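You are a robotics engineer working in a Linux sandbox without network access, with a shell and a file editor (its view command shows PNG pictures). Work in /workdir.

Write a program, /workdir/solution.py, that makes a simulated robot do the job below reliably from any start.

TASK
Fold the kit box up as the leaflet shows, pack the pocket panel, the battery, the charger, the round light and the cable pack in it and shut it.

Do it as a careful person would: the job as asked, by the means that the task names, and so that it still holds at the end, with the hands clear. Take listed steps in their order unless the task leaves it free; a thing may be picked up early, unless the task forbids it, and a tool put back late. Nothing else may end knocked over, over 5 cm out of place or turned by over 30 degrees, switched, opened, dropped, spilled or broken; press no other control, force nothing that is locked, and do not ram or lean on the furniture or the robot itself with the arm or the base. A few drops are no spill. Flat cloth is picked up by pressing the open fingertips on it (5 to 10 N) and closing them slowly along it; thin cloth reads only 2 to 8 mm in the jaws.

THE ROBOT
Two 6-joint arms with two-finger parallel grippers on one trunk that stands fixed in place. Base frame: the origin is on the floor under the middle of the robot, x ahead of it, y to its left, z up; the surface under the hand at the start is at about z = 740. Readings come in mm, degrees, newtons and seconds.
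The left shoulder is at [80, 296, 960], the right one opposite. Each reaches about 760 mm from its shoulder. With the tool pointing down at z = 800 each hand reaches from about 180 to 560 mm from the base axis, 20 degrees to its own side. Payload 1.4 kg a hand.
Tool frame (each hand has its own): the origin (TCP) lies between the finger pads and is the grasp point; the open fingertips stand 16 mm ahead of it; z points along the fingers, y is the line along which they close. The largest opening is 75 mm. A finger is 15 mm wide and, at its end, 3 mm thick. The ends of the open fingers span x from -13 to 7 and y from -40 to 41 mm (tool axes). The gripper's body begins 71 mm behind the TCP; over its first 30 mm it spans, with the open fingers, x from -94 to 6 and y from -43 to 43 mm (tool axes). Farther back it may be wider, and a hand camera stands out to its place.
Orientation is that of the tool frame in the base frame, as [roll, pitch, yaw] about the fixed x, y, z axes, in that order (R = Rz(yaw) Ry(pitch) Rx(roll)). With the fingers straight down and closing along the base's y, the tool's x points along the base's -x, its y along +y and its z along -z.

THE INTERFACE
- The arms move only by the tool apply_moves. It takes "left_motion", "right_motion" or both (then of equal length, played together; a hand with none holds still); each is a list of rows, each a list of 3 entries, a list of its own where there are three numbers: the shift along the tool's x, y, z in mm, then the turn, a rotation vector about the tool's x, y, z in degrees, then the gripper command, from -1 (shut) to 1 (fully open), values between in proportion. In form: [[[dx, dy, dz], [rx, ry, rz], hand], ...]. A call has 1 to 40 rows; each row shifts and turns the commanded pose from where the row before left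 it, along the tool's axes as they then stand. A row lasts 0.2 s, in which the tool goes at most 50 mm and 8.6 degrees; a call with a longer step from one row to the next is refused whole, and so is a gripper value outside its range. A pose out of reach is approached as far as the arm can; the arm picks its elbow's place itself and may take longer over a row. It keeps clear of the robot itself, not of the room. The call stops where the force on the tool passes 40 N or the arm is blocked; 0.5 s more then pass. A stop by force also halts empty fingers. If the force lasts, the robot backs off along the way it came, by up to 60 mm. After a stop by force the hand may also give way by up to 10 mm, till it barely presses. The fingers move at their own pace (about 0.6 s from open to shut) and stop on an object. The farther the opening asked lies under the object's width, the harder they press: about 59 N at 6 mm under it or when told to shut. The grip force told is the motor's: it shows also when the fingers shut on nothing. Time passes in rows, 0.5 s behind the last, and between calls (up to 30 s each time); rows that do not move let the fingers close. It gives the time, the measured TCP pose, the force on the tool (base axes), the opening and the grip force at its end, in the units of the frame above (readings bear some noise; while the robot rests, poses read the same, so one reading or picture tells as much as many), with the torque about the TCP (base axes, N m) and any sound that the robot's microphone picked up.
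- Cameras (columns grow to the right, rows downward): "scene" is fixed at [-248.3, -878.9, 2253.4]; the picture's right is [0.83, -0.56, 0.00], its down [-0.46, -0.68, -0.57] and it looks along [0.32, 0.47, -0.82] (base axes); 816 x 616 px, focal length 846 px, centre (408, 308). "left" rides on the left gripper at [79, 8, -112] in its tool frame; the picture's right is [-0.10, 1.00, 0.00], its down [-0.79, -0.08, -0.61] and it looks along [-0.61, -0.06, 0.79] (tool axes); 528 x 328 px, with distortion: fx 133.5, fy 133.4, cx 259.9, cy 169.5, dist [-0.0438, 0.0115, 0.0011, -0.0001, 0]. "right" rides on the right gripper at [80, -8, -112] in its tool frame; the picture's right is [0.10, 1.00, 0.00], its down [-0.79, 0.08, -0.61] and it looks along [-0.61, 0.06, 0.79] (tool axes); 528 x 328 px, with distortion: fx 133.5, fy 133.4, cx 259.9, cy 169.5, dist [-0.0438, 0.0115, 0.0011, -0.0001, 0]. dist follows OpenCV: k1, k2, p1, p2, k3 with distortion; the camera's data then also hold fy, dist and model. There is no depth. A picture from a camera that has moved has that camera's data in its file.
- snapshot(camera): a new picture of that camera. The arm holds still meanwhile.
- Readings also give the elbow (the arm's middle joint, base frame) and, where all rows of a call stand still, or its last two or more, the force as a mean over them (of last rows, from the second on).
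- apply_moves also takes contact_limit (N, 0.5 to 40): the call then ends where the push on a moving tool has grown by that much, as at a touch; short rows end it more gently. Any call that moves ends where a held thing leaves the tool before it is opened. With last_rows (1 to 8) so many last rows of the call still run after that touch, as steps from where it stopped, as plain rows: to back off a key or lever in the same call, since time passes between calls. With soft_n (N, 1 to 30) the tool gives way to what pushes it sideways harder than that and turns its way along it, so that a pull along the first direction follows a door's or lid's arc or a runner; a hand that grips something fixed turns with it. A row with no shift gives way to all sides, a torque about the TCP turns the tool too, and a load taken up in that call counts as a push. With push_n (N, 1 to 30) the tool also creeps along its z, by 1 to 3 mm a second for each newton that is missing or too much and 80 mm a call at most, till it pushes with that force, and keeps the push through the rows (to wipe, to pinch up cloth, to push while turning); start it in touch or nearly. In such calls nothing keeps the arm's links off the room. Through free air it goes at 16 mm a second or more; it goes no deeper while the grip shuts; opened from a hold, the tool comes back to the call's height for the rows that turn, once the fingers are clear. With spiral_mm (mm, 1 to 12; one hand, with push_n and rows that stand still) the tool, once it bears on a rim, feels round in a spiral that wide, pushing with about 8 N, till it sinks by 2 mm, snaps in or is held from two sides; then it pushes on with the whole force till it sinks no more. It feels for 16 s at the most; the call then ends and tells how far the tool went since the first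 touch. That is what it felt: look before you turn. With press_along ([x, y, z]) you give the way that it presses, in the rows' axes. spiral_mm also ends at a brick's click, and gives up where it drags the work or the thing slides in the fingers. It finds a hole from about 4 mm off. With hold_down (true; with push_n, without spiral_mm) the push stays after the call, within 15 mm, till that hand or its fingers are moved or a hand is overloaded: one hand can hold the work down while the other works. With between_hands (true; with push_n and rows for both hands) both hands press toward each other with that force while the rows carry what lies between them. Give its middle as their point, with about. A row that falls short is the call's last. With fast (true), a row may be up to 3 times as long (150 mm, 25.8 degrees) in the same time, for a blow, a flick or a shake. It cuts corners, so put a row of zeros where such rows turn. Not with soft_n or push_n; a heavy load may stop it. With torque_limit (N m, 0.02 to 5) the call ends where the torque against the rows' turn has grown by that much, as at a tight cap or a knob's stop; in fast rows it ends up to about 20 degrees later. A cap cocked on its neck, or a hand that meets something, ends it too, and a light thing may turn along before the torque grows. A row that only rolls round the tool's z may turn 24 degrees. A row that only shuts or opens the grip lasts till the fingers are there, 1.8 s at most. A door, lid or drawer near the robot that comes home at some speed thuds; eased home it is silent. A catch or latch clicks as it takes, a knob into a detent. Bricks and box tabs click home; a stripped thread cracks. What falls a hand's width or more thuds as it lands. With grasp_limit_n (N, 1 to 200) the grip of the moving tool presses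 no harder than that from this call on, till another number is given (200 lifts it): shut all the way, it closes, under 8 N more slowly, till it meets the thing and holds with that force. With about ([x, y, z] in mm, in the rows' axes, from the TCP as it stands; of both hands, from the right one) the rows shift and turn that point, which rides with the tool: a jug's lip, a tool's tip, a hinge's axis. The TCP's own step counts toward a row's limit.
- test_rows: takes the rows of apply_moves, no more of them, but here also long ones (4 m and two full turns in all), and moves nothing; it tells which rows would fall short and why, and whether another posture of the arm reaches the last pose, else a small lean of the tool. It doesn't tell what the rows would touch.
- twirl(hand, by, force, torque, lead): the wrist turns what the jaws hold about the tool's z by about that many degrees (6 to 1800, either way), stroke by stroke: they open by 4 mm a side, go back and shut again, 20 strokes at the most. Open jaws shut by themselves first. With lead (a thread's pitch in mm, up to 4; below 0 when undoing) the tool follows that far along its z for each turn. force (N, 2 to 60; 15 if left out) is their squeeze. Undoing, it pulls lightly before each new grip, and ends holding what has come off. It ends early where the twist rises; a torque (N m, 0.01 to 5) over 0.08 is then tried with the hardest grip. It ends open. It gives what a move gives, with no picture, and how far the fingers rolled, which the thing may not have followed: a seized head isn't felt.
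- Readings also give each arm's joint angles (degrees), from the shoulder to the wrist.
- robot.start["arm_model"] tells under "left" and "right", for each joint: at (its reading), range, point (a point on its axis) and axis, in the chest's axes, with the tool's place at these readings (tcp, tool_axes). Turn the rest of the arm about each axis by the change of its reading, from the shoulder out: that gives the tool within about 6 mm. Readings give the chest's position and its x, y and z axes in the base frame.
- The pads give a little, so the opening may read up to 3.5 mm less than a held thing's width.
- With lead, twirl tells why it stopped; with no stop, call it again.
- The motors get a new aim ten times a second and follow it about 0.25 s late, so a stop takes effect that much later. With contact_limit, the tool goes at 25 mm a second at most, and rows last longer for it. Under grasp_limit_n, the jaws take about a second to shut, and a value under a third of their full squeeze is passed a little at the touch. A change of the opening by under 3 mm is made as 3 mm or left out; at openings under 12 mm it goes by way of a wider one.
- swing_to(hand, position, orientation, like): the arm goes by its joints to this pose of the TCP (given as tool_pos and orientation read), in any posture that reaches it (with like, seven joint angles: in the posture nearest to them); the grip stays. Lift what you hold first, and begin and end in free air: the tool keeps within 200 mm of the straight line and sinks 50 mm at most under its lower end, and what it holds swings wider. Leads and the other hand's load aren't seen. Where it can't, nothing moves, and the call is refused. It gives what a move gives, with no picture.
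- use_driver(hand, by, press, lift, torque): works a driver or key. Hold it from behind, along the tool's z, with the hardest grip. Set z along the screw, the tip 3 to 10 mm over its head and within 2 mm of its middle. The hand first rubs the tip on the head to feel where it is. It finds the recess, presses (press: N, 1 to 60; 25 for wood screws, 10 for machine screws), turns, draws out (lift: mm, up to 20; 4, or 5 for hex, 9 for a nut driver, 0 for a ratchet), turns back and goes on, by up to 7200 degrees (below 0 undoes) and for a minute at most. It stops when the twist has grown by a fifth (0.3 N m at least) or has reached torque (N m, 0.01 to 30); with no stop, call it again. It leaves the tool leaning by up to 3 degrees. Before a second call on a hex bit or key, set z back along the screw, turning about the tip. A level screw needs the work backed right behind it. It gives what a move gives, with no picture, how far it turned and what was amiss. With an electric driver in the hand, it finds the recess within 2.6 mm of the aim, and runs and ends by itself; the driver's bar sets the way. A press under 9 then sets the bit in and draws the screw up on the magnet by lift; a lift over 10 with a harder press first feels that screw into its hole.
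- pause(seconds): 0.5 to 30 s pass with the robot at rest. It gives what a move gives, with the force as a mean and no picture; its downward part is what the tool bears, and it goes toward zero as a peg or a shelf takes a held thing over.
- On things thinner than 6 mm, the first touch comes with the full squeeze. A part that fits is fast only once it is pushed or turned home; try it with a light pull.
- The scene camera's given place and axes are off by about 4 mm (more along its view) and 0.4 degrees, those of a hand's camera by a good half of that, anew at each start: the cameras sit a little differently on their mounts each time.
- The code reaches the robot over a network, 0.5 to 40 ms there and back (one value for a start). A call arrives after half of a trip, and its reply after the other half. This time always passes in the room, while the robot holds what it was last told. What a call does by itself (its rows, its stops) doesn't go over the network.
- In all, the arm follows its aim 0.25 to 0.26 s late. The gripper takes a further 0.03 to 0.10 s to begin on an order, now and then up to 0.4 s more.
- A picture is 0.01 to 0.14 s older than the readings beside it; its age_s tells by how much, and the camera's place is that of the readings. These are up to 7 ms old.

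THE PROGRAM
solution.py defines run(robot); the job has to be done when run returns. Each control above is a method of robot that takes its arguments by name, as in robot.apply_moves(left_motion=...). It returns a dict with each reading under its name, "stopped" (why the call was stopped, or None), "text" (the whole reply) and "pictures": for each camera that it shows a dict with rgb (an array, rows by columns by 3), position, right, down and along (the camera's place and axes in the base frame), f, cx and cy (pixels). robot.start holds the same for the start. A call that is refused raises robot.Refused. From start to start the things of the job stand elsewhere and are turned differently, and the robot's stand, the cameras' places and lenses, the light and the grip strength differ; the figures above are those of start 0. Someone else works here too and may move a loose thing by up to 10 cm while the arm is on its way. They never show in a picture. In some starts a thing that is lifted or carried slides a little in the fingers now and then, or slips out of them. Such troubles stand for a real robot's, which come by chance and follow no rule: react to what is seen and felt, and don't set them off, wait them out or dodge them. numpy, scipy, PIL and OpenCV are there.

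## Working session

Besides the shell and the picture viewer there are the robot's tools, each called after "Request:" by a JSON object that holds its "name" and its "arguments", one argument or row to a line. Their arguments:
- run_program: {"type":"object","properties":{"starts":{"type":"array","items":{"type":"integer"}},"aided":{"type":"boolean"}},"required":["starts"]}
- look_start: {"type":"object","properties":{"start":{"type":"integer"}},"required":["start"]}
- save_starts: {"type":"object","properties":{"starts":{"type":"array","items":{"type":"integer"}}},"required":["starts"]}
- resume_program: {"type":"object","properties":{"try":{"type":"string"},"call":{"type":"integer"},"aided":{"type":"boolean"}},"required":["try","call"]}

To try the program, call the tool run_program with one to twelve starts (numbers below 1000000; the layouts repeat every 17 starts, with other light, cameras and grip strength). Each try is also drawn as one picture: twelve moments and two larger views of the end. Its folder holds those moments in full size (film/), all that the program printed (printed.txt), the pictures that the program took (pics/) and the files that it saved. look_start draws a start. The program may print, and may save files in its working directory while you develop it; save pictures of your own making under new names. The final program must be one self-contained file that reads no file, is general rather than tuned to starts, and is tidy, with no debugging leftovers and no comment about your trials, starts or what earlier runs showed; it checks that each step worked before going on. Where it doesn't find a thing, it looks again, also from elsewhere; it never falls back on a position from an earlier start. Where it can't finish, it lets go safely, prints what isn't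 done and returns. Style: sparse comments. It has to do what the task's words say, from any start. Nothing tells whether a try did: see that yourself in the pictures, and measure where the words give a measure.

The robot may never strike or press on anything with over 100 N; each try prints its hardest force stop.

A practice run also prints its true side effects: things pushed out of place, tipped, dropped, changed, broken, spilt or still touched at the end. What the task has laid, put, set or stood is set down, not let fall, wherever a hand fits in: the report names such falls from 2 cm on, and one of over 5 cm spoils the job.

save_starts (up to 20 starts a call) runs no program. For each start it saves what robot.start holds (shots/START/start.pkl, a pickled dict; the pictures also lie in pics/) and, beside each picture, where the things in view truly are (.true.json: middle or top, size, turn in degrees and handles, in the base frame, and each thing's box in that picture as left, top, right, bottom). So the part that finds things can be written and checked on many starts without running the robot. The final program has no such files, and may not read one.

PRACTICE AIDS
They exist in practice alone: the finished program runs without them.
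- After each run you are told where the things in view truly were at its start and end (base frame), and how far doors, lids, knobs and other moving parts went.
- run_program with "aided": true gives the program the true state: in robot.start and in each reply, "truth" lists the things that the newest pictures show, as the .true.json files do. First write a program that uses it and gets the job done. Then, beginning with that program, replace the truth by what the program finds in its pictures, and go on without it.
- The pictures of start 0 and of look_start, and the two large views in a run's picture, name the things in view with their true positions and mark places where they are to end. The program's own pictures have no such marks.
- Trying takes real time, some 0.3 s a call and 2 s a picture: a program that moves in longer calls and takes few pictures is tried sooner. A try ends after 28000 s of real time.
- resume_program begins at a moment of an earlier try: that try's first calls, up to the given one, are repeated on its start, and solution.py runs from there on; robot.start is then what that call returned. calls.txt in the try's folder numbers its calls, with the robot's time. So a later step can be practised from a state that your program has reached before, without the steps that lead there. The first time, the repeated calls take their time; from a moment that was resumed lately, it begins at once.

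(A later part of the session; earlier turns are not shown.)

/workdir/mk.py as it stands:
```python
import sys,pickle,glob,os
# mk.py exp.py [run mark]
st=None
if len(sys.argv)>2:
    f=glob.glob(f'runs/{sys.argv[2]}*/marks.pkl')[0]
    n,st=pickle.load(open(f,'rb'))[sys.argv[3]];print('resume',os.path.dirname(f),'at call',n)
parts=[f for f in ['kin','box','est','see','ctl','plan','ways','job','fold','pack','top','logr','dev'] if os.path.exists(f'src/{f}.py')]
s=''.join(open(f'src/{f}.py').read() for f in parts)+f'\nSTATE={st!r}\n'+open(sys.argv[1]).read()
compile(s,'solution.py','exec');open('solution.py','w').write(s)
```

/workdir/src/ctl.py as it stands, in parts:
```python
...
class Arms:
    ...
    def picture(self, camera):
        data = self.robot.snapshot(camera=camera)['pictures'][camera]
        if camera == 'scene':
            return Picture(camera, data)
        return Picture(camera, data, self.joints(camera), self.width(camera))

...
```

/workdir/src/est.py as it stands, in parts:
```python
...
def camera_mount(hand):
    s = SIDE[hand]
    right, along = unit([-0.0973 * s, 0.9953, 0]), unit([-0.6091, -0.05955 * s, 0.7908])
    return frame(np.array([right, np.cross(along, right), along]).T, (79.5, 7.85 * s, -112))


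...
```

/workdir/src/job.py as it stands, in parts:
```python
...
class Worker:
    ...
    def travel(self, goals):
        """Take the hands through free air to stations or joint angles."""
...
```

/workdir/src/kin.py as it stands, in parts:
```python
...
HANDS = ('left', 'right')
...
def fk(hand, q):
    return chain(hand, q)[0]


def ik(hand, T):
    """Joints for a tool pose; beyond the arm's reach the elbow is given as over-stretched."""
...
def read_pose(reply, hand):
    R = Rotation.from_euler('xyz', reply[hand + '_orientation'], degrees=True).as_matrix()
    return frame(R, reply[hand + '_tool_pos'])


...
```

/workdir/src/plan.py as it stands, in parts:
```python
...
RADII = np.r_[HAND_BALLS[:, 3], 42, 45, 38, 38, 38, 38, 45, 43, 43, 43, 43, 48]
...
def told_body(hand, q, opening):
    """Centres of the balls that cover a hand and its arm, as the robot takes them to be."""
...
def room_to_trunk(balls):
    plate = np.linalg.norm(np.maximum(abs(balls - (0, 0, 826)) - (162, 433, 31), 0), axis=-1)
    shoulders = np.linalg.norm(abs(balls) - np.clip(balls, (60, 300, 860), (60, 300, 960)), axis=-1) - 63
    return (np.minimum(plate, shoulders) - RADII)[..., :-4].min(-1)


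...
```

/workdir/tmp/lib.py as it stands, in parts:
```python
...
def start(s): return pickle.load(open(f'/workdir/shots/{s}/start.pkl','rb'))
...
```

View /workdir/tmp/m.png

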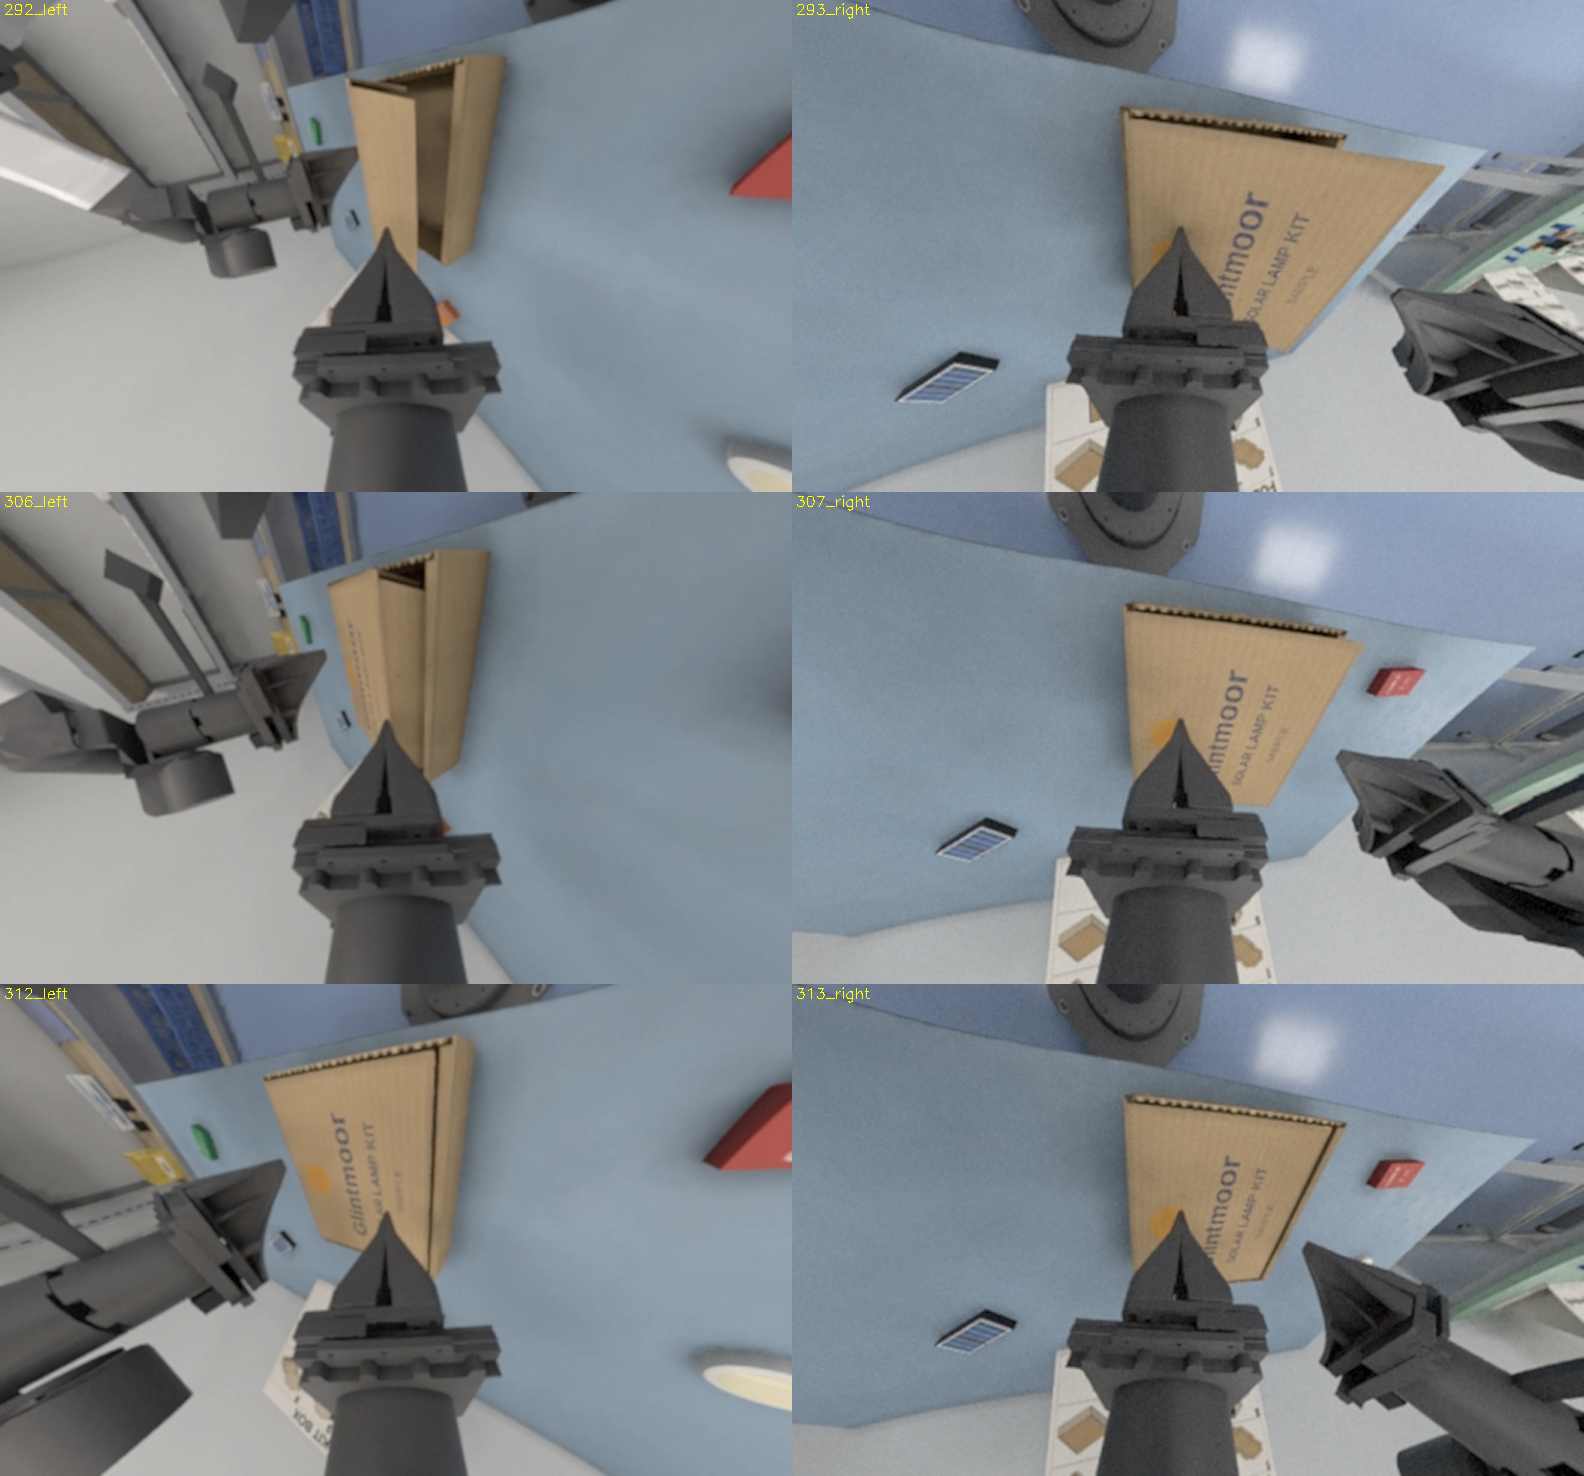

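```bash
cd /workdir && cat mont.py; ls shots/0/pics; python3 mont.py tmp/m.png 3 0.8 $(for s in 0 1 5 6 9 14; do echo shots/$s/pics/*scene.png; done)
```

```text
import sys,cv2,numpy as np,glob
# mont.py out cols scale files...
out,cols,sc=sys.argv[1],int(sys.argv[2]),float(sys.argv[3])
ims=[]
for f in sys.argv[4:]:
    crop=None
    if ':' in f: f,c=f.split(':'); crop=list(map(int,c.split(',')))
    im=cv2.imread(f)
    if crop: im=im[crop[1]:crop[3],crop[0]:crop[2]]
    im=cv2.resize(im,None,fx=sc,fy=sc,interpolation=cv2.INTER_CUBIC if sc>1 else cv2.INTER_AREA)
    im=(255*(im/255.)**.7).astype('u1')
    cv2.putText(im,f.split('/')[-1][:-4],(3,14),0,.5,(0,255,255),1)
    ims.append(im)
H=max(i.shape[0] for i in ims);W=max(i.shape[1] for i in ims)
o=np.zeros((H*((len(ims)+cols-1)//cols),W*cols,3),'u1')
for k,i in enumerate(ims): o[k//cols*H:k//cols*H+i.shape[0],k%cols*W:k%cols*W+i.shape[1]]=i
cv2.imwrite(out,o)
000_left.json
000_left.png
000_left.true.json
000_right.json
000_right.png
000_right.true.json
000_scene.json
000_scene.png
000_scene.true.json
```

View /workdir/tmp/m.png

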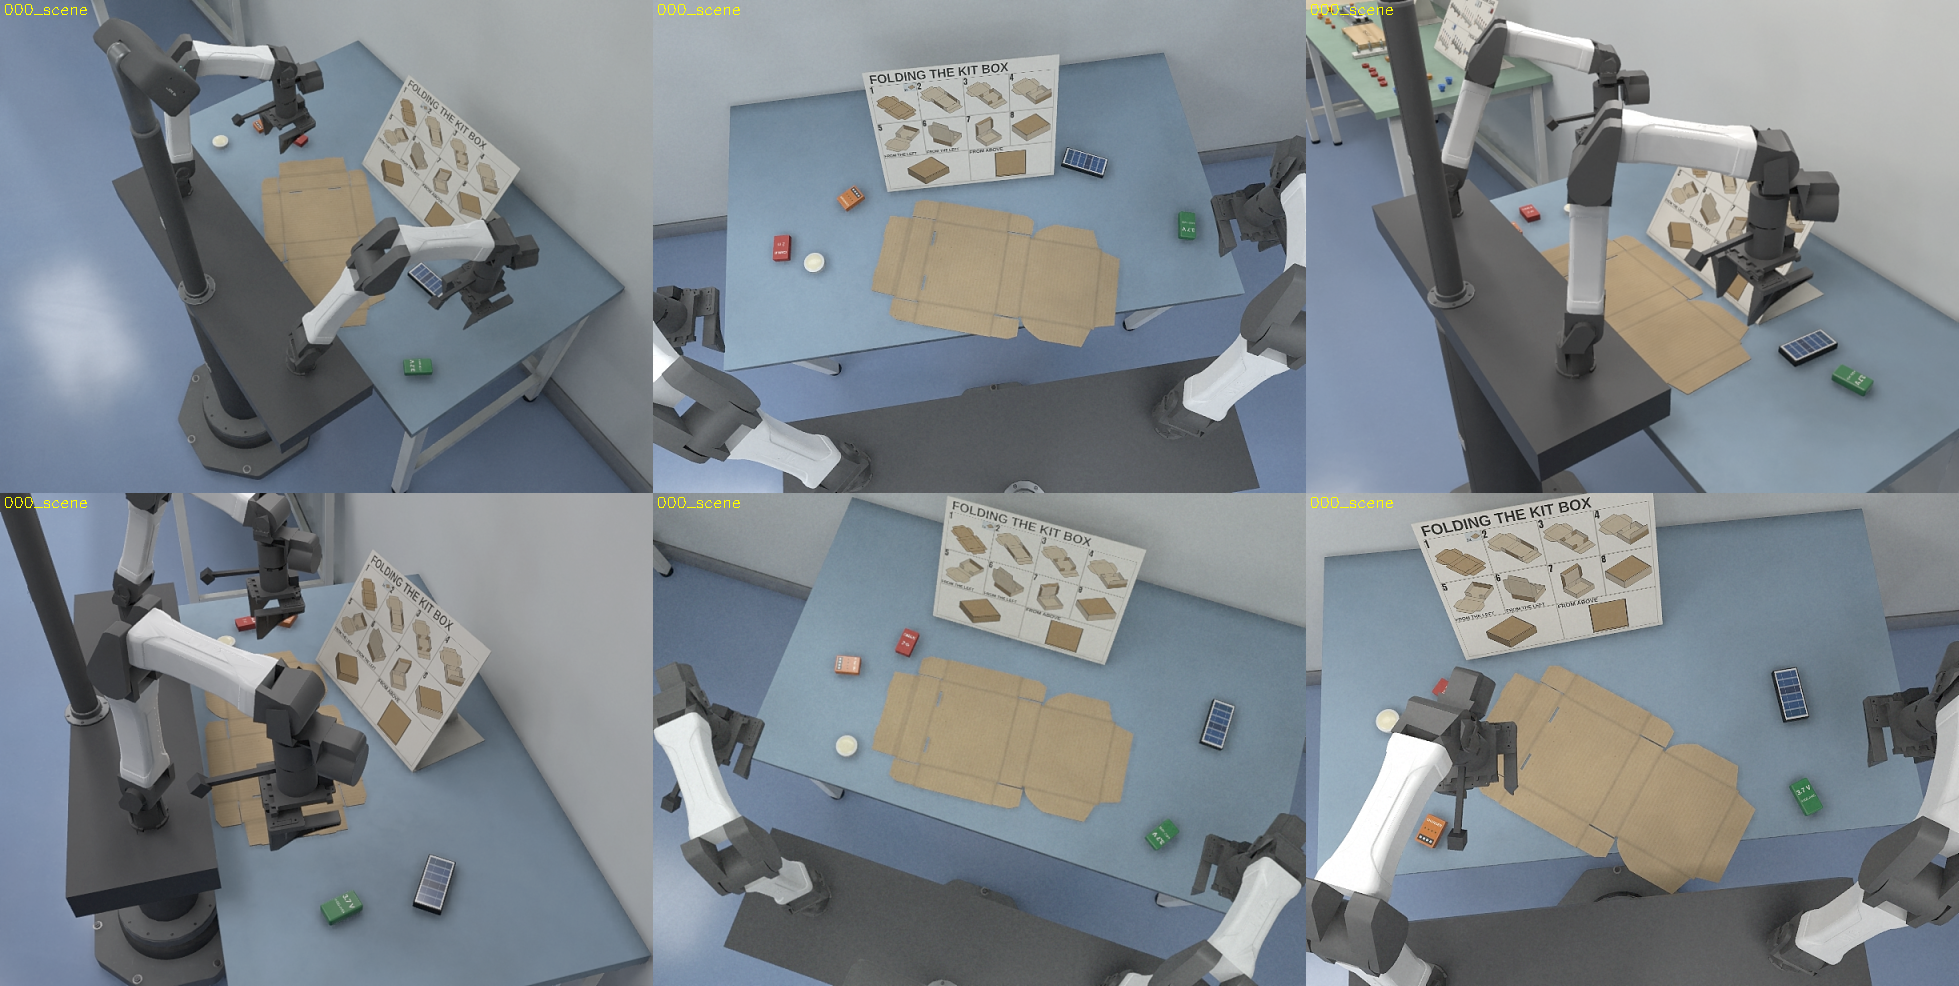

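```bash
cd /workdir && cat > tmp/t.py <<'E'
exec(open('tmp/lib.py').read())
for q in [(25,10,100,70,0,0),(-30,10,100,70,0,0),(0,10,110,60,-20,-70),(-25,5,125,30,0,0),(-40,15,120,45,15,-40),(10,0,115,50,0,-40),(-45,20,115,50,-10,50)]:
    q=np.array(q,float);T=fk('left',q);b=told_body('left',q,75.);C=T@camera_mount('left')
    print(q,'tcp',T[:3,3],'cam',C[:3,3],C[:3,2].round(2),'maxx',(b[:,0]+RADII-(b[:,2]-740)*.25).max().round(),'trunk',room_to_trunk(b).round(),'miny',(b[:,1]-RADII).min().round())
for s in range(17):
    st=start(s);print(s,[ik(h,read_pose(st,h)).round() for h in HANDS],np.round(st['pictures']['scene']['position']))
E
python3 tmp/t.py
```

```text
[ 25.  10. 100.  70.   0.   0.] tcp [307.  415.2 952.3] cam [ 231.7  388.7 1064.3] [ 0.6  0.2 -0.8] maxx 356.0 trunk 110.0 miny 260.0
[-30.  10. 100.  70.   0.   0.] tcp [296.1 163.7 952.3] cam [ 231.1  210.3 1064.3] [ 0.5 -0.4 -0.8] maxx 340.0 trunk 110.0 miny 65.0
[  0.  10. 110.  60. -20. -70.] tcp [353. 282. 905.] cam [333.2 393.  983.8] [ 0.1 -0.8 -0.5] maxx 394.0 trunk 110.0 miny 201.0
[-25.   5. 125.  30.   0.   0.] tcp [341.  168.9 870.6] cam [241.9 223.8 948.7] [ 0.7 -0.4 -0.5] maxx 372.0 trunk 95.0 miny 85.0
[-40.  15. 120.  45.  15. -40.] tcp [312.3 180.2 856.9] cam [286.3 236.1 979.8] [ 0.2 -0.4 -0.9] maxx 338.0 trunk 86.0 miny 19.0
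[ 10.   0. 115.  50.   0. -40.] tcp [347.6 379.4 934. ] cam [ 256.   421.3 1027.7] [ 0.7 -0.3 -0.7] maxx 369.0 trunk 106.0 miny 255.0
[-45.  20. 115.  50. -10.  50.] tcp [212.4  59.8 848.7] cam [154.4  67.5 973.2] [ 0.5 -0.1 -0.9] maxx 311.0 trunk 39.0 miny -16.0
0 [array([-12.,   9., 102.,  70.,   0.,  12.]), array([-20.,  26.,  79.,  74.,  -0.,  19.])] [-248. -879. 2253.]
1 [array([ 42.,  24.,  81.,  74.,   1., -41.]), array([-30.,  25.,  81.,  74.,  -1.,  29.])] [ 112.   58. 1863.]
2 [array([-9., 14., 95., 71., -0.,  9.]), array([ 46.,  21.,  85.,  73.,  -0., -46.])] [ 166. -103. 1866.]
3 [array([-15.,  12.,  89.,  79.,   0.,  15.]), array([-24.,   6., 105.,  69.,  -0.,  24.])] [  97. -112. 2172.]
4 [array([ 34.,   5.,  89.,  85.,   0., -33.]), array([ 19.,  17.,  91.,  72.,   0., -19.])] [ 123.  564. 1690.]
5 [array([-22.,  22.,  84.,  74.,  -0.,  22.]), array([-32.,   4.,  95.,  81.,  -1.,  32.])] [ -326. -1065.  1664.]
6 [array([-34.,  22.,  85.,  73.,  -0.,  34.]), array([-37.,   4.,  93.,  82.,  -0.,  37.])] [  189. -1082.  1810.]
7 [array([ 43.,  24.,  82.,  74.,   0., -43.]), array([-26.,   5.,  98.,  77.,  -0.,  26.])] [  69.  263. 1898.]
8 [array([-16.,  14.,  95.,  71.,  -0.,  16.]), array([-24.,  26.,  80.,  74.,  -0.,  24.])] [  53.  -21. 1796.]
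9 [array([ 43.,   5.,  91.,  84.,   0., -43.]), array([-24.,   6., 105.,  69.,  -1.,  24.])] [ 112.  -26. 2216.]
10 [array([-39.,   7.,  88.,  85.,   0.,  39.]), array([-37.,  25.,  80.,  75.,  -0.,  37.])] [ 118. -291. 1914.]
11 [array([ 41.,  24.,  81.,  74.,   1., -41.]), array([ 32.,  18.,  85.,  77.,   0., -32.])] [ 165.    4. 1919.]
12 [array([ -9.,   4., 107.,  69.,   0.,   9.]), array([-19.,   6., 105.,  69.,  -0.,  19.])] [ 100. -188. 1846.]
13 [array([-30.,  13.,  89.,  79.,  -0.,  30.]), array([ 44.,  18.,  91.,  72.,   0., -44.])] [ 413.  789. 1451.]
14 [array([-22.,  22.,  85.,  73.,   0.,  22.]), array([-31.,  25.,  80.,  74.,  -0.,  31.])] [ 218.  -58. 1865.]
15 [array([ 5., 13., 97., 70.,  0., -5.]), array([-18.,   6., 105.,  69.,  -0.,  18.])] [ 115.   16. 1932.]
16 [array([ 31.,   5.,  96.,  78.,   0., -31.]), array([-36.,   4., 100.,  76.,  -1.,  36.])] [ 144.  119. 1887.]
```

```bash
cd /workdir && cat > exp/s1.py <<'E'
def main(d):
    M=np.array([-1,1,1,1,-1,-1]);out=[]
    for k,q in enumerate([(-25,10,100,70,0,0),(-25,5,125,30,0,0),(-20,15,115,45,15,-50),(5,10,110,60,-20,-70),(15,10,110,60,15,60),(25,10,100,70,0,0),(80,0,100,70,0,-80)]):
        q=np.array(q,float);d.travel({'left':q,'right':q*M})
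        for c in HANDS+(('scene',) if k in(0,6) else ()):
            p=d.arms.picture(c);out.append((c,p.data,p.q,p.opening))
    pickle.dump((out,d.r.truth),open('survey.pkl','wb'))
E
python3 mk.py exp/s1.py
```

```text
(no output)
```

Request:
{"name": "run_program", "arguments": {
  "starts": [17,18,19,20,21,22,23,24,25],
  "aided": true
}}

```text
start 17: the program ran to its end; ended at 16 s after 23 calls; force stops 0; side effects: none; picture: runs/050_start17/film.png
truly, at the start (base frame, mm): kit box middle [368.0, 102.0, 741.0], turned 153.0 degrees; pocket panel middle [482.0, -249.0, 748.0], turned -173.0 degrees; kit box inside top [367.0, 101.0, 743.0], turned 153.0 degrees; battery middle [308.0, -423.0, 749.0], turned 58.0 degrees; charger middle [416.0, 481.0, 749.0], turned -90.0 degrees; round light middle [271.0, 492.0, 749.0], turned -163.0 degrees; cable pack middle [471.0, 375.0, 749.0], turned 19.0 degrees; kit box right front ear middle [308.0, 265.0, 741.0], turned to -0.0 degrees (shut 90.0, open 0.0); kit box front wall middle [422.0, 207.0, 741.0], turned to -0.0 degrees (shut 90.0, open 0.0); kit box wall top middle [436.0, 234.0, 741.0], turned to -0.0 degrees (shut 90.0, open 0.0); kit box inner wall middle [449.0, 260.0, 741.0], turned to -0.0 degrees (shut 90.0, open 0.0); kit box right side middle [254.0, 161.0, 741.0], turned to 0.0 degrees (shut 90.0, open 0.0); kit box lid flap middle [212.0, -200.0, 741.0], turned to 0.0 degrees (shut 90.0, open 0.0); kit box left lid wing middle [365.0, -160.0, 741.0], turned to 0.0 degrees (shut 90.0, open 0.0); kit box left front ear middle [536.0, 148.0, 741.0], turned to -0.0 degrees (shut 90.0, open 0.0); kit box right back ear middle [200.0, 57.0, 741.0], turned to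 0.0 degrees (shut 90.0, open 0.0)
truly, at the end (base frame, mm): kit box middle [368.0, 102.0, 741.0], turned 153.0 degrees; pocket panel middle [482.0, -249.0, 748.0], turned -173.0 degrees; kit box inside top [367.0, 101.0, 743.0], turned 153.0 degrees; battery middle [308.0, -423.0, 749.0], turned 58.0 degrees; charger middle [416.0, 481.0, 749.0], turned -90.0 degrees; round light middle [271.0, 492.0, 749.0], turned -163.0 degrees; cable pack middle [471.0, 375.0, 749.0], turned 19.0 degrees
truly, parts that move: kit box right front ear turns from 90 (shut) to 0 (open) degrees: -0 at the start, -0 to -0 on the way, -0 at the end; kit box front wall turns from 90 (shut) to 0 (open) degrees: -0 at the start, -0 to -0 on the way, -0 at the end; kit box wall top turns from 90 (shut) to 0 (open) degrees: -0 at the start, -0 to -0 on the way, -0 at the end; kit box inner wall turns from 90 (shut) to 0 (open) degrees: -0 at the start, -0 to -0 on the way, -0 at the end; kit box right side turns from 90 (shut) to 0 (open) degrees: 0 at the start, 0 to 0 on the way, 0 at the end; kit box lid flap turns from 90 (shut) to 0 (open) degrees: 0 at the start, 0 to 0 on the way, 0 at the end; kit box left lid wing turns from 90 (shut) to 0 (open) degrees: 0 at the start, 0 to 0 on the way, 0 at the end; kit box left front ear turns from 90 (shut) to 0 (open) degrees: -0 at the start, -0 to -0 on the way, -0 at the end

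start 18: the program ran to its end; ended at 16 s after 23 calls; force stops 0; side effects: none; picture: runs/050_start18/film.png
truly, at the start (base frame, mm): kit box middle [459.0, 45.0, 741.0], turned 162.0 degrees; pocket panel middle [685.0, -296.0, 748.0], turned -27.0 degrees; kit box inside top [459.0, 43.0, 743.0], turned 162.0 degrees; battery middle [479.0, -503.0, 749.0], turned 75.0 degrees; charger middle [672.0, 298.0, 749.0], turned 32.0 degrees; round light middle [516.0, 393.0, 749.0], turned 165.0 degrees; cable pack middle [565.0, 468.0, 749.0], turned 86.0 degrees; kit box lid flap middle [352.0, -277.0, 741.0], turned to 0.0 degrees (shut 90.0, open 0.0); kit box right side middle [338.0, 85.0, 741.0], turned to 0.0 degrees (shut 90.0, open 0.0); kit box right front ear middle [375.0, 197.0, 741.0], turned to -0.0 degrees (shut 90.0, open 0.0); kit box right back ear middle [301.0, -26.0, 741.0], turned to 0.0 degrees (shut 90.0, open 0.0); kit box front wall middle [497.0, 157.0, 741.0], turned to -0.0 degrees (shut 90.0, open 0.0); kit box wall top middle [506.0, 186.0, 741.0], turned to -0.0 degrees (shut 90.0, open 0.0); kit box lid middle [387.0, -174.0, 741.0], turned to -0.0 degrees (shut 90.0, open 0.0); kit box inner wall middle [515.0, 214.0, 741.0], turned to -0.0 degrees (shut 90.0, open 0.0); kit box right lid wing middle [274.0, -141.0, 741.0], turned to 0.0 degrees (shut 90.0, open 0.0)
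truly, at the end (base frame, mm): kit box middle [459.0, 45.0, 741.0], turned 162.0 degrees; pocket panel middle [685.0, -296.0, 748.0], turned -27.0 degrees; kit box inside top [459.0, 43.0, 743.0], turned 162.0 degrees; battery middle [479.0, -503.0, 749.0], turned 75.0 degrees; charger middle [672.0, 298.0, 749.0], turned 32.0 degrees; round light middle [516.0, 393.0, 749.0], turned 165.0 degrees; cable pack middle [565.0, 468.0, 749.0], turned 86.0 degrees
truly, parts that move: kit box lid flap turns from 90 (shut) to 0 (open) degrees: 0 at the start, 0 to 0 on the way, 0 at the end; kit box right side turns from 90 (shut) to 0 (open) degrees: 0 at the start, 0 to 0 on the way, 0 at the end; kit box right front ear turns from 90 (shut) to 0 (open) degrees: -0 at the start, -0 to -0 on the way, -0 at the end; kit box right back ear turns from 90 (shut) to 0 (open) degrees: 0 at the start, 0 to 0 on the way, 0 at the end; kit box front wall turns from 90 (shut) to 0 (open) degrees: -0 at the start, -0 to -0 on the way, -0 at the end; kit box wall top turns from 90 (shut) to 0 (open) degrees: -0 at the start, -0 to -0 on the way, -0 at the end; kit box lid turns from 90 (shut) to 0 (open) degrees: -0 at the start, -0 to -0 on the way, -0 at the end; kit box inner wall turns from 90 (shut) to 0 (open) degrees: -0 at the start, -0 to -0 on the way, -0 at the end

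start 19: the program ran to its end; ended at 16 s after 23 calls; force stops 0; side effects: none; picture: runs/050_start19/film.png
truly, at the start (base frame, mm): kit box middle [449.0, 128.0, 741.0], turned -172.0 degrees; pocket panel middle [702.0, -287.0, 748.0], turned 114.0 degrees; kit box inside top [449.0, 126.0, 743.0], turned -172.0 degrees; battery middle [467.0, -313.0, 749.0], turned 8.0 degrees; charger middle [600.0, 473.0, 749.0], turned 151.0 degrees; round light middle [467.0, 512.0, 749.0], turned 149.0 degrees; cable pack middle [373.0, 399.0, 749.0], turned -176.0 degrees; kit box right back ear middle [337.0, -6.0, 741.0], turned to 0.0 degrees (shut 90.0, open 0.0); kit box right lid wing middle [363.0, -121.0, 741.0], turned to 0.0 degrees (shut 90.0, open 0.0); kit box right side middle [322.0, 111.0, 741.0], turned to 0.0 degrees (shut 90.0, open 0.0); kit box back wall middle [464.0, 11.0, 741.0], turned to -0.0 degrees (shut 90.0, open 0.0); kit box lid middle [480.0, -101.0, 741.0], turned to 0.0 degrees (shut 90.0, open 0.0); kit box right front ear middle [306.0, 227.0, 741.0], turned to -0.0 degrees (shut 90.0, open 0.0); kit box lid flap middle [494.0, -209.0, 741.0], turned to 0.0 degrees (shut 90.0, open 0.0); kit box front wall middle [433.0, 245.0, 741.0], turned to -0.0 degrees (shut 90.0, open 0.0); kit box left back ear middle [591.0, 29.0, 741.0], turned to 0.0 degrees (shut 90.0, open 0.0)
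truly, at the end (base frame, mm): kit box middle [449.0, 128.0, 741.0], turned -172.0 degrees; pocket panel middle [702.0, -287.0, 748.0], turned 114.0 degrees; kit box inside top [449.0, 126.0, 743.0], turned -172.0 degrees; battery middle [467.0, -313.0, 749.0], turned 8.0 degrees; charger middle [600.0, 473.0, 749.0], turned 151.0 degrees; round light middle [467.0, 512.0, 749.0], turned 149.0 degrees; cable pack middle [373.0, 399.0, 749.0], turned -176.0 degrees
truly, parts that move: kit box right back ear turns from 90 (shut) to 0 (open) degrees: 0 at the start, 0 to 0 on the way, 0 at the end; kit box right lid wing turns from 90 (shut) to 0 (open) degrees: 0 at the start, 0 to 0 on the way, 0 at the end; kit box right side turns from 90 (shut) to 0 (open) degrees: 0 at the start, 0 to 0 on the way, 0 at the end; kit box back wall turns from 90 (shut) to 0 (open) degrees: -0 at the start, -0 to -0 on the way, -0 at the end; kit box lid turns from 90 (shut) to 0 (open) degrees: 0 at the start, 0 to 0 on the way, 0 at the end; kit box right front ear turns from 90 (shut) to 0 (open) degrees: -0 at the start, -0 to -0 on the way, -0 at the end; kit box lid flap turns from 90 (shut) to 0 (open) degrees: 0 at the start, 0 to 0 on the way, 0 at the end; kit box front wall turns from 90 (shut) to 0 (open) degrees: -0 at the start, -0 to -0 on the way, -0 at the end

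start 20: the program ran to its end; ended at 17 s after 23 calls; force stops 0; side effects: none; picture: runs/050_start20/film.png
truly, at the start (base frame, mm): kit box middle [418.0, 99.0, 741.0], turned 176.0 degrees; pocket panel middle [614.0, -240.0, 748.0], turned 37.0 degrees; kit box inside top [418.0, 97.0, 743.0], turned 176.0 degrees; battery middle [360.0, -354.0, 749.0], turned -117.0 degrees; charger middle [642.0, 182.0, 749.0], turned -112.0 degrees; round light middle [500.0, 467.0, 749.0], turned 55.0 degrees; cable pack middle [312.0, 369.0, 749.0], turned -174.0 degrees; kit box right front ear middle [298.0, 225.0, 741.0], turned to -0.0 degrees (shut 90.0, open 0.0); kit box front wall middle [426.0, 217.0, 741.0], turned to -0.0 degrees (shut 90.0, open 0.0); kit box wall top middle [428.0, 247.0, 741.0], turned to -0.0 degrees (shut 90.0, open 0.0); kit box inner wall middle [430.0, 276.0, 741.0], turned to -0.0 degrees (shut 90.0, open 0.0); kit box right side middle [290.0, 107.0, 741.0], turned to 0.0 degrees (shut 90.0, open 0.0); kit box left front ear middle [554.0, 207.0, 741.0], turned to -0.0 degrees (shut 90.0, open 0.0); kit box lid flap middle [395.0, -240.0, 741.0], turned to 0.0 degrees (shut 90.0, open 0.0); kit box right back ear middle [282.0, -10.0, 741.0], turned to 0.0 degrees (shut 90.0, open 0.0); kit box left side middle [546.0, 90.0, 741.0], turned to 0.0 degrees (shut 90.0, open 0.0)
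truly, at the end (base frame, mm): kit box middle [418.0, 99.0, 741.0], turned 176.0 degrees; pocket panel middle [614.0, -240.0, 748.0], turned 37.0 degrees; kit box inside top [418.0, 97.0, 743.0], turned 176.0 degrees; battery middle [360.0, -354.0, 749.0], turned -117.0 degrees; charger middle [642.0, 182.0, 749.0], turned -112.0 degrees; round light middle [500.0, 467.0, 749.0], turned 55.0 degrees; cable pack middle [312.0, 369.0, 749.0], turned -174.0 degrees
truly, parts that move: kit box right front ear turns from 90 (shut) to 0 (open) degrees: -0 at the start, -0 to -0 on the way, -0 at the end; kit box front wall turns from 90 (shut) to 0 (open) degrees: -0 at the start, -0 to -0 on the way, -0 at the end; kit box wall top turns from 90 (shut) to 0 (open) degrees: -0 at the start, -0 to -0 on the way, -0 at the end; kit box inner wall turns from 90 (shut) to 0 (open) degrees: -0 at the start, -0 to -0 on the way, -0 at the end; kit box right side turns from 90 (shut) to 0 (open) degrees: 0 at the start, 0 to 0 on the way, 0 at the end; kit box left front ear turns from 90 (shut) to 0 (open) degrees: -0 at the start, -0 to -0 on the way, -0 at the end; kit box lid flap turns from 90 (shut) to 0 (open) degrees: 0 at the start, 0 to 0 on the way, 0 at the end; kit box right back ear turns from 90 (shut) to 0 (open) degrees: 0 at the start, 0 to 0 on the way, 0 at the end

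start 21: the program ran to its end; ended at 17 s after 23 calls; force stops 0; side effects: none; picture: runs/050_start21/film.png
truly, at the start (base frame, mm): kit box middle [428.0, -20.0, 741.0], turned -172.0 degrees; pocket panel middle [430.0, -478.0, 748.0], turned -140.0 degrees; kit box inside top [428.0, -22.0, 743.0], turned -172.0 degrees; battery middle [280.0, -438.0, 749.0], turned -90.0 degrees; charger middle [295.0, 359.0, 749.0], turned -55.0 degrees; round light middle [485.0, 368.0, 749.0], turned 6.0 degrees; cable pack middle [512.0, 265.0, 749.0], turned 176.0 degrees; kit box right front ear middle [284.0, 77.0, 741.0], turned to -0.0 degrees (shut 90.0, open 0.0); kit box inner wall middle [402.0, 156.0, 741.0], turned to -0.0 degrees (shut 90.0, open 0.0); kit box wall top middle [406.0, 127.0, 741.0], turned to -0.0 degrees (shut 90.0, open 0.0); kit box front wall middle [410.0, 97.0, 741.0], turned to -0.0 degrees (shut 90.0, open 0.0); kit box right side middle [301.0, -39.0, 741.0], turned to 0.0 degrees (shut 90.0, open 0.0); kit box lid flap middle [478.0, -356.0, 741.0], turned to 0.0 degrees (shut 90.0, open 0.0); kit box right lid wing middle [346.0, -269.0, 741.0], turned to 0.0 degrees (shut 90.0, open 0.0); kit box left front ear middle [537.0, 115.0, 741.0], turned to -0.0 degrees (shut 90.0, open 0.0); kit box left side middle [555.0, -1.0, 741.0], turned to 0.0 degrees (shut 90.0, open 0.0)
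truly, at the end (base frame, mm): kit box middle [428.0, -20.0, 741.0], turned -172.0 degrees; pocket panel middle [430.0, -478.0, 748.0], turned -140.0 degrees; kit box inside top [428.0, -22.0, 743.0], turned -172.0 degrees; battery middle [280.0, -438.0, 749.0], turned -90.0 degrees; charger middle [295.0, 359.0, 749.0], turned -55.0 degrees; round light middle [485.0, 368.0, 749.0], turned 6.0 degrees; cable pack middle [512.0, 265.0, 749.0], turned 176.0 degrees
truly, parts that move: kit box right front ear turns from 90 (shut) to 0 (open) degrees: -0 at the start, -0 to -0 on the way, -0 at the end; kit box inner wall turns from 90 (shut) to 0 (open) degrees: -0 at the start, -0 to -0 on the way, -0 at the end; kit box wall top turns from 90 (shut) to 0 (open) degrees: -0 at the start, -0 to -0 on the way, -0 at the end; kit box front wall turns from 90 (shut) to 0 (open) degrees: -0 at the start, -0 to -0 on the way, -0 at the end; kit box right side turns from 90 (shut) to 0 (open) degrees: 0 at the start, 0 to 0 on the way, 0 at the end; kit box lid flap turns from 90 (shut) to 0 (open) degrees: 0 at the start, 0 to 0 on the way, 0 at the end; kit box right lid wing turns from 90 (shut) to 0 (open) degrees: 0 at the start, 0 to 0 on the way, 0 at the end; kit box left front ear turns from 90 (shut) to 0 (open) degrees: -0 at the start, -0 to -0 on the way, -0 at the end

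start 22: the program ran to its end; ended at 16 s after 23 calls; force stops 0; side effects: none; picture: runs/050_start22/film.png
truly, at the start (base frame, mm): kit box middle [312.0, -6.0, 741.0], turned -177.0 degrees; pocket panel middle [521.0, -407.0, 748.0], turned -94.0 degrees; kit box inside top [312.0, -8.0, 743.0], turned -177.0 degrees; battery middle [522.0, -518.0, 749.0], turned -165.0 degrees; charger middle [213.0, 313.0, 749.0], turned -4.0 degrees; round light middle [395.0, 323.0, 749.0], turned -27.0 degrees; cable pack middle [290.0, 366.0, 749.0], turned -3.0 degrees; kit box wall top middle [305.0, 142.0, 741.0], turned to -0.0 degrees (shut 90.0, open 0.0); kit box front wall middle [306.0, 112.0, 741.0], turned to -0.0 degrees (shut 90.0, open 0.0); kit box inner wall middle [303.0, 171.0, 741.0], turned to -0.0 degrees (shut 90.0, open 0.0); kit box back wall middle [318.0, -124.0, 741.0], turned to -0.0 degrees (shut 90.0, open 0.0); kit box left front ear middle [434.0, 117.0, 741.0], turned to -0.0 degrees (shut 90.0, open 0.0); kit box right front ear middle [178.0, 105.0, 741.0], turned to -0.0 degrees (shut 90.0, open 0.0); kit box lid middle [323.0, -237.0, 741.0], turned to 0.0 degrees (shut 90.0, open 0.0); kit box right back ear middle [190.0, -130.0, 741.0], turned to 0.0 degrees (shut 90.0, open 0.0); kit box left back ear middle [445.0, -118.0, 741.0], turned to 0.0 degrees (shut 90.0, open 0.0)
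truly, at the end (base frame, mm): kit box middle [312.0, -6.0, 741.0], turned -177.0 degrees; pocket panel middle [521.0, -407.0, 748.0], turned -94.0 degrees; kit box inside top [312.0, -8.0, 743.0], turned -177.0 degrees; battery middle [522.0, -518.0, 749.0], turned -165.0 degrees; charger middle [213.0, 313.0, 749.0], turned -4.0 degrees; round light middle [395.0, 323.0, 749.0], turned -27.0 degrees; cable pack middle [290.0, 366.0, 749.0], turned -3.0 degrees; kit box lid flap middle [328.0, -346.0, 741.0], turned to 0.0 degrees (shut 90.0, open 0.0)
truly, parts that move: kit box wall top turns from 90 (shut) to 0 (open) degrees: -0 at the start, -0 to -0 on the way, -0 at the end; kit box front wall turns from 90 (shut) to 0 (open) degrees: -0 at the start, -0 to -0 on the way, -0 at the end; kit box inner wall turns from 90 (shut) to 0 (open) degrees: -0 at the start, -0 to -0 on the way, -0 at the end; kit box back wall turns from 90 (shut) to 0 (open) degrees: -0 at the start, -0 to -0 on the way, -0 at the end; kit box left front ear turns from 90 (shut) to 0 (open) degrees: -0 at the start, -0 to -0 on the way, -0 at the end; kit box right front ear turns from 90 (shut) to 0 (open) degrees: -0 at the start, -0 to -0 on the way, -0 at the end; kit box lid turns from 90 (shut) to 0 (open) degrees: 0 at the start, 0 to 0 on the way, 0 at the end; kit box right back ear turns from 90 (shut) to 0 (open) degrees: 0 at the start, 0 to 0 on the way, 0 at the end

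start 23: the program ran to its end; ended at 16 s after 23 calls; force stops 0; side effects: none; picture: runs/050_start23/film.png
truly, at the start (base frame, mm): kit box middle [327.0, -120.0, 741.0], turned -2.0 degrees; pocket panel middle [537.0, -484.0, 748.0], turned -35.0 degrees; kit box inside top [327.0, -119.0, 743.0], turned -2.0 degrees; battery middle [361.0, -492.0, 749.0], turned -75.0 degrees; charger middle [435.0, 366.0, 749.0], turned 145.0 degrees; round light middle [265.0, 299.0, 749.0], turned -45.0 degrees; cable pack middle [332.0, 369.0, 749.0], turned -83.0 degrees; kit box lid middle [333.0, 111.0, 741.0], turned to 0.0 degrees (shut 90.0, open 0.0); kit box left lid wing middle [216.0, 118.0, 741.0], turned to 0.0 degrees (shut 90.0, open 0.0); kit box lid flap middle [336.0, 219.0, 741.0], turned to 0.0 degrees (shut 90.0, open 0.0); kit box back wall middle [330.0, -2.0, 741.0], turned to -0.0 degrees (shut 90.0, open 0.0); kit box right lid wing middle [451.0, 111.0, 741.0], turned to 0.0 degrees (shut 90.0, open 0.0); kit box left back ear middle [202.0, 1.0, 741.0], turned to 0.0 degrees (shut 90.0, open 0.0); kit box right back ear middle [458.0, -6.0, 741.0], turned to 0.0 degrees (shut 90.0, open 0.0); kit box inner wall middle [322.0, -298.0, 741.0], turned to -0.0 degrees (shut 90.0, open 0.0); kit box wall top middle [323.0, -268.0, 741.0], turned to -0.0 degrees (shut 90.0, open 0.0)
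truly, at the end (base frame, mm): kit box middle [327.0, -120.0, 741.0], turned -2.0 degrees; pocket panel middle [537.0, -484.0, 748.0], turned -35.0 degrees; kit box inside top [327.0, -119.0, 743.0], turned -2.0 degrees; battery middle [361.0, -492.0, 749.0], turned -75.0 degrees; charger middle [435.0, 366.0, 749.0], turned 145.0 degrees; round light middle [265.0, 299.0, 749.0], turned -45.0 degrees; cable pack middle [332.0, 369.0, 749.0], turned -83.0 degrees
truly, parts that move: kit box lid turns from 90 (shut) to 0 (open) degrees: 0 at the start, 0 to 0 on the way, 0 at the end; kit box left lid wing turns from 90 (shut) to 0 (open) degrees: 0 at the start, 0 to 0 on the way, 0 at the end; kit box lid flap turns from 90 (shut) to 0 (open) degrees: 0 at the start, 0 to 0 on the way, 0 at the end; kit box back wall turns from 90 (shut) to 0 (open) degrees: -0 at the start, -0 to -0 on the way, -0 at the end; kit box right lid wing turns from 90 (shut) to 0 (open) degrees: 0 at the start, 0 to 0 on the way, 0 at the end; kit box left back ear turns from 90 (shut) to 0 (open) degrees: 0 at the start, 0 to 0 on the way, 0 at the end; kit box right back ear turns from 90 (shut) to 0 (open) degrees: 0 at the start, 0 to 0 on the way, 0 at the end; kit box inner wall turns from 90 (shut) to 0 (open) degrees: -0 at the start, -0 to -0 on the way, -0 at the end

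start 24: the program ran to its end; ended at 17 s after 23 calls; force stops 0; side effects: none; picture: runs/050_start24/film.png
truly, at the start (base frame, mm): kit box middle [473.0, 50.0, 741.0], turned 179.0 degrees; pocket panel middle [641.0, -399.0, 748.0], turned 122.0 degrees; kit box inside top [473.0, 48.0, 743.0], turned 179.0 degrees; battery middle [412.0, -360.0, 749.0], turned -60.0 degrees; charger middle [467.0, 505.0, 749.0], turned 126.0 degrees; round light middle [622.0, 303.0, 749.0], turned -10.0 degrees; cable pack middle [352.0, 330.0, 749.0], turned -107.0 degrees; kit box lid flap middle [466.0, -290.0, 741.0], turned to 0.0 degrees (shut 90.0, open 0.0); kit box right lid wing middle [350.0, -182.0, 741.0], turned to 0.0 degrees (shut 90.0, open 0.0); kit box lid middle [468.0, -181.0, 741.0], turned to 0.0 degrees (shut 90.0, open 0.0); kit box left lid wing middle [586.0, -187.0, 741.0], turned to 0.0 degrees (shut 90.0, open 0.0); kit box inner wall middle [477.0, 227.0, 741.0], turned to -0.0 degrees (shut 90.0, open 0.0); kit box right front ear middle [348.0, 170.0, 741.0], turned to -0.0 degrees (shut 90.0, open 0.0)
truly, at the end (base frame, mm): kit box middle [473.0, 50.0, 741.0], turned 179.0 degrees; pocket panel middle [641.0, -399.0, 748.0], turned 122.0 degrees; kit box inside top [473.0, 48.0, 743.0], turned 179.0 degrees; battery middle [412.0, -360.0, 749.0], turned -60.0 degrees; charger middle [467.0, 505.0, 749.0], turned 126.0 degrees; round light middle [622.0, 303.0, 749.0], turned -10.0 degrees; cable pack middle [352.0, 330.0, 749.0], turned -107.0 degrees
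truly, parts that move: kit box lid flap turns from 90 (shut) to 0 (open) degrees: 0 at the start, 0 to 0 on the way, 0 at the end; kit box right lid wing turns from 90 (shut) to 0 (open) degrees: 0 at the start, 0 to 0 on the way, 0 at the end; kit box lid turns from 90 (shut) to 0 (open) degrees: 0 at the start, 0 to 0 on the way, 0 at the end; kit box left lid wing turns from 90 (shut) to 0 (open) degrees: 0 at the start, 0 to 0 on the way, 0 at the end; kit box inner wall turns from 90 (shut) to 0 (open) degrees: -0 at the start, -0 to -0 on the way, -0 at the end; kit box right front ear turns from 90 (shut) to 0 (open) degrees: -0 at the start, -0 to -0 on the way, -0 at the end; kit box right back ear turns from 90 (shut) to 0 (open) degrees: 0 at the start, 0 to 0 on the way, 0 at the end; kit box right side turns from 90 (shut) to 0 (open) degrees: 0 at the start, 0 to 0 on the way, 0 at the end

start 25: the program ran to its end; ended at 15 s after 23 calls; force stops 0; side effects: none; picture: runs/050_start25/film.png
truly, at the start (base frame, mm): kit box middle [371.0, 74.0, 741.0], turned 168.0 degrees; pocket panel middle [553.0, -254.0, 748.0], turned 26.0 degrees; kit box inside top [371.0, 72.0, 743.0], turned 168.0 degrees; battery middle [245.0, -333.0, 749.0], turned -162.0 degrees; charger middle [391.0, 332.0, 749.0], turned 163.0 degrees; round light middle [312.0, 352.0, 749.0], turned 153.0 degrees; cable pack middle [539.0, 414.0, 749.0], turned 32.0 degrees; kit box right front ear middle [271.0, 216.0, 741.0], turned to -0.0 degrees (shut 90.0, open 0.0); kit box front wall middle [396.0, 189.0, 741.0], turned to -0.0 degrees (shut 90.0, open 0.0); kit box wall top middle [403.0, 219.0, 741.0], turned to -0.0 degrees (shut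 90.0, open 0.0); kit box inner wall middle [409.0, 247.0, 741.0], turned to -0.0 degrees (shut 90.0, open 0.0); kit box right side middle [246.0, 101.0, 741.0], turned to 0.0 degrees (shut 90.0, open 0.0); kit box left front ear middle [521.0, 162.0, 741.0], turned to -0.0 degrees (shut 90.0, open 0.0); kit box lid flap middle [300.0, -258.0, 741.0], turned to 0.0 degrees (shut 90.0, open 0.0); kit box left side middle [497.0, 47.0, 741.0], turned to 0.0 degrees (shut 90.0, open 0.0); kit box right back ear middle [221.0, -14.0, 741.0], turned to 0.0 degrees (shut 90.0, open 0.0)
truly, at the end (base frame, mm): kit box middle [371.0, 74.0, 741.0], turned 168.0 degrees; pocket panel middle [553.0, -254.0, 748.0], turned 26.0 degrees; kit box inside top [371.0, 72.0, 743.0], turned 168.0 degrees; battery middle [245.0, -333.0, 749.0], turned -162.0 degrees; charger middle [391.0, 332.0, 749.0], turned 163.0 degrees; round light middle [312.0, 352.0, 749.0], turned 153.0 degrees; cable pack middle [539.0, 414.0, 749.0], turned 32.0 degrees
truly, parts that move: kit box right front ear turns from 90 (shut) to 0 (open) degrees: -0 at the start, -0 to -0 on the way, -0 at the end; kit box front wall turns from 90 (shut) to 0 (open) degrees: -0 at the start, -0 to -0 on the way, -0 at the end; kit box wall top turns from 90 (shut) to 0 (open) degrees: -0 at the start, -0 to -0 on the way, -0 at the end; kit box inner wall turns from 90 (shut) to 0 (open) degrees: -0 at the start, -0 to -0 on the way, -0 at the end; kit box right side turns from 90 (shut) to 0 (open) degrees: 0 at the start, 0 to 0 on the way, 0 at the end; kit box left front ear turns from 90 (shut) to 0 (open) degrees: -0 at the start, -0 to -0 on the way, -0 at the end; kit box lid flap turns from 90 (shut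) to 0 (open) degrees: 0 at the start, 0 to 0 on the way, 0 at the end; kit box left side turns from 90 (shut) to 0 (open) degrees: 0 at the start, 0 to 0 on the way, 0 at the end
```

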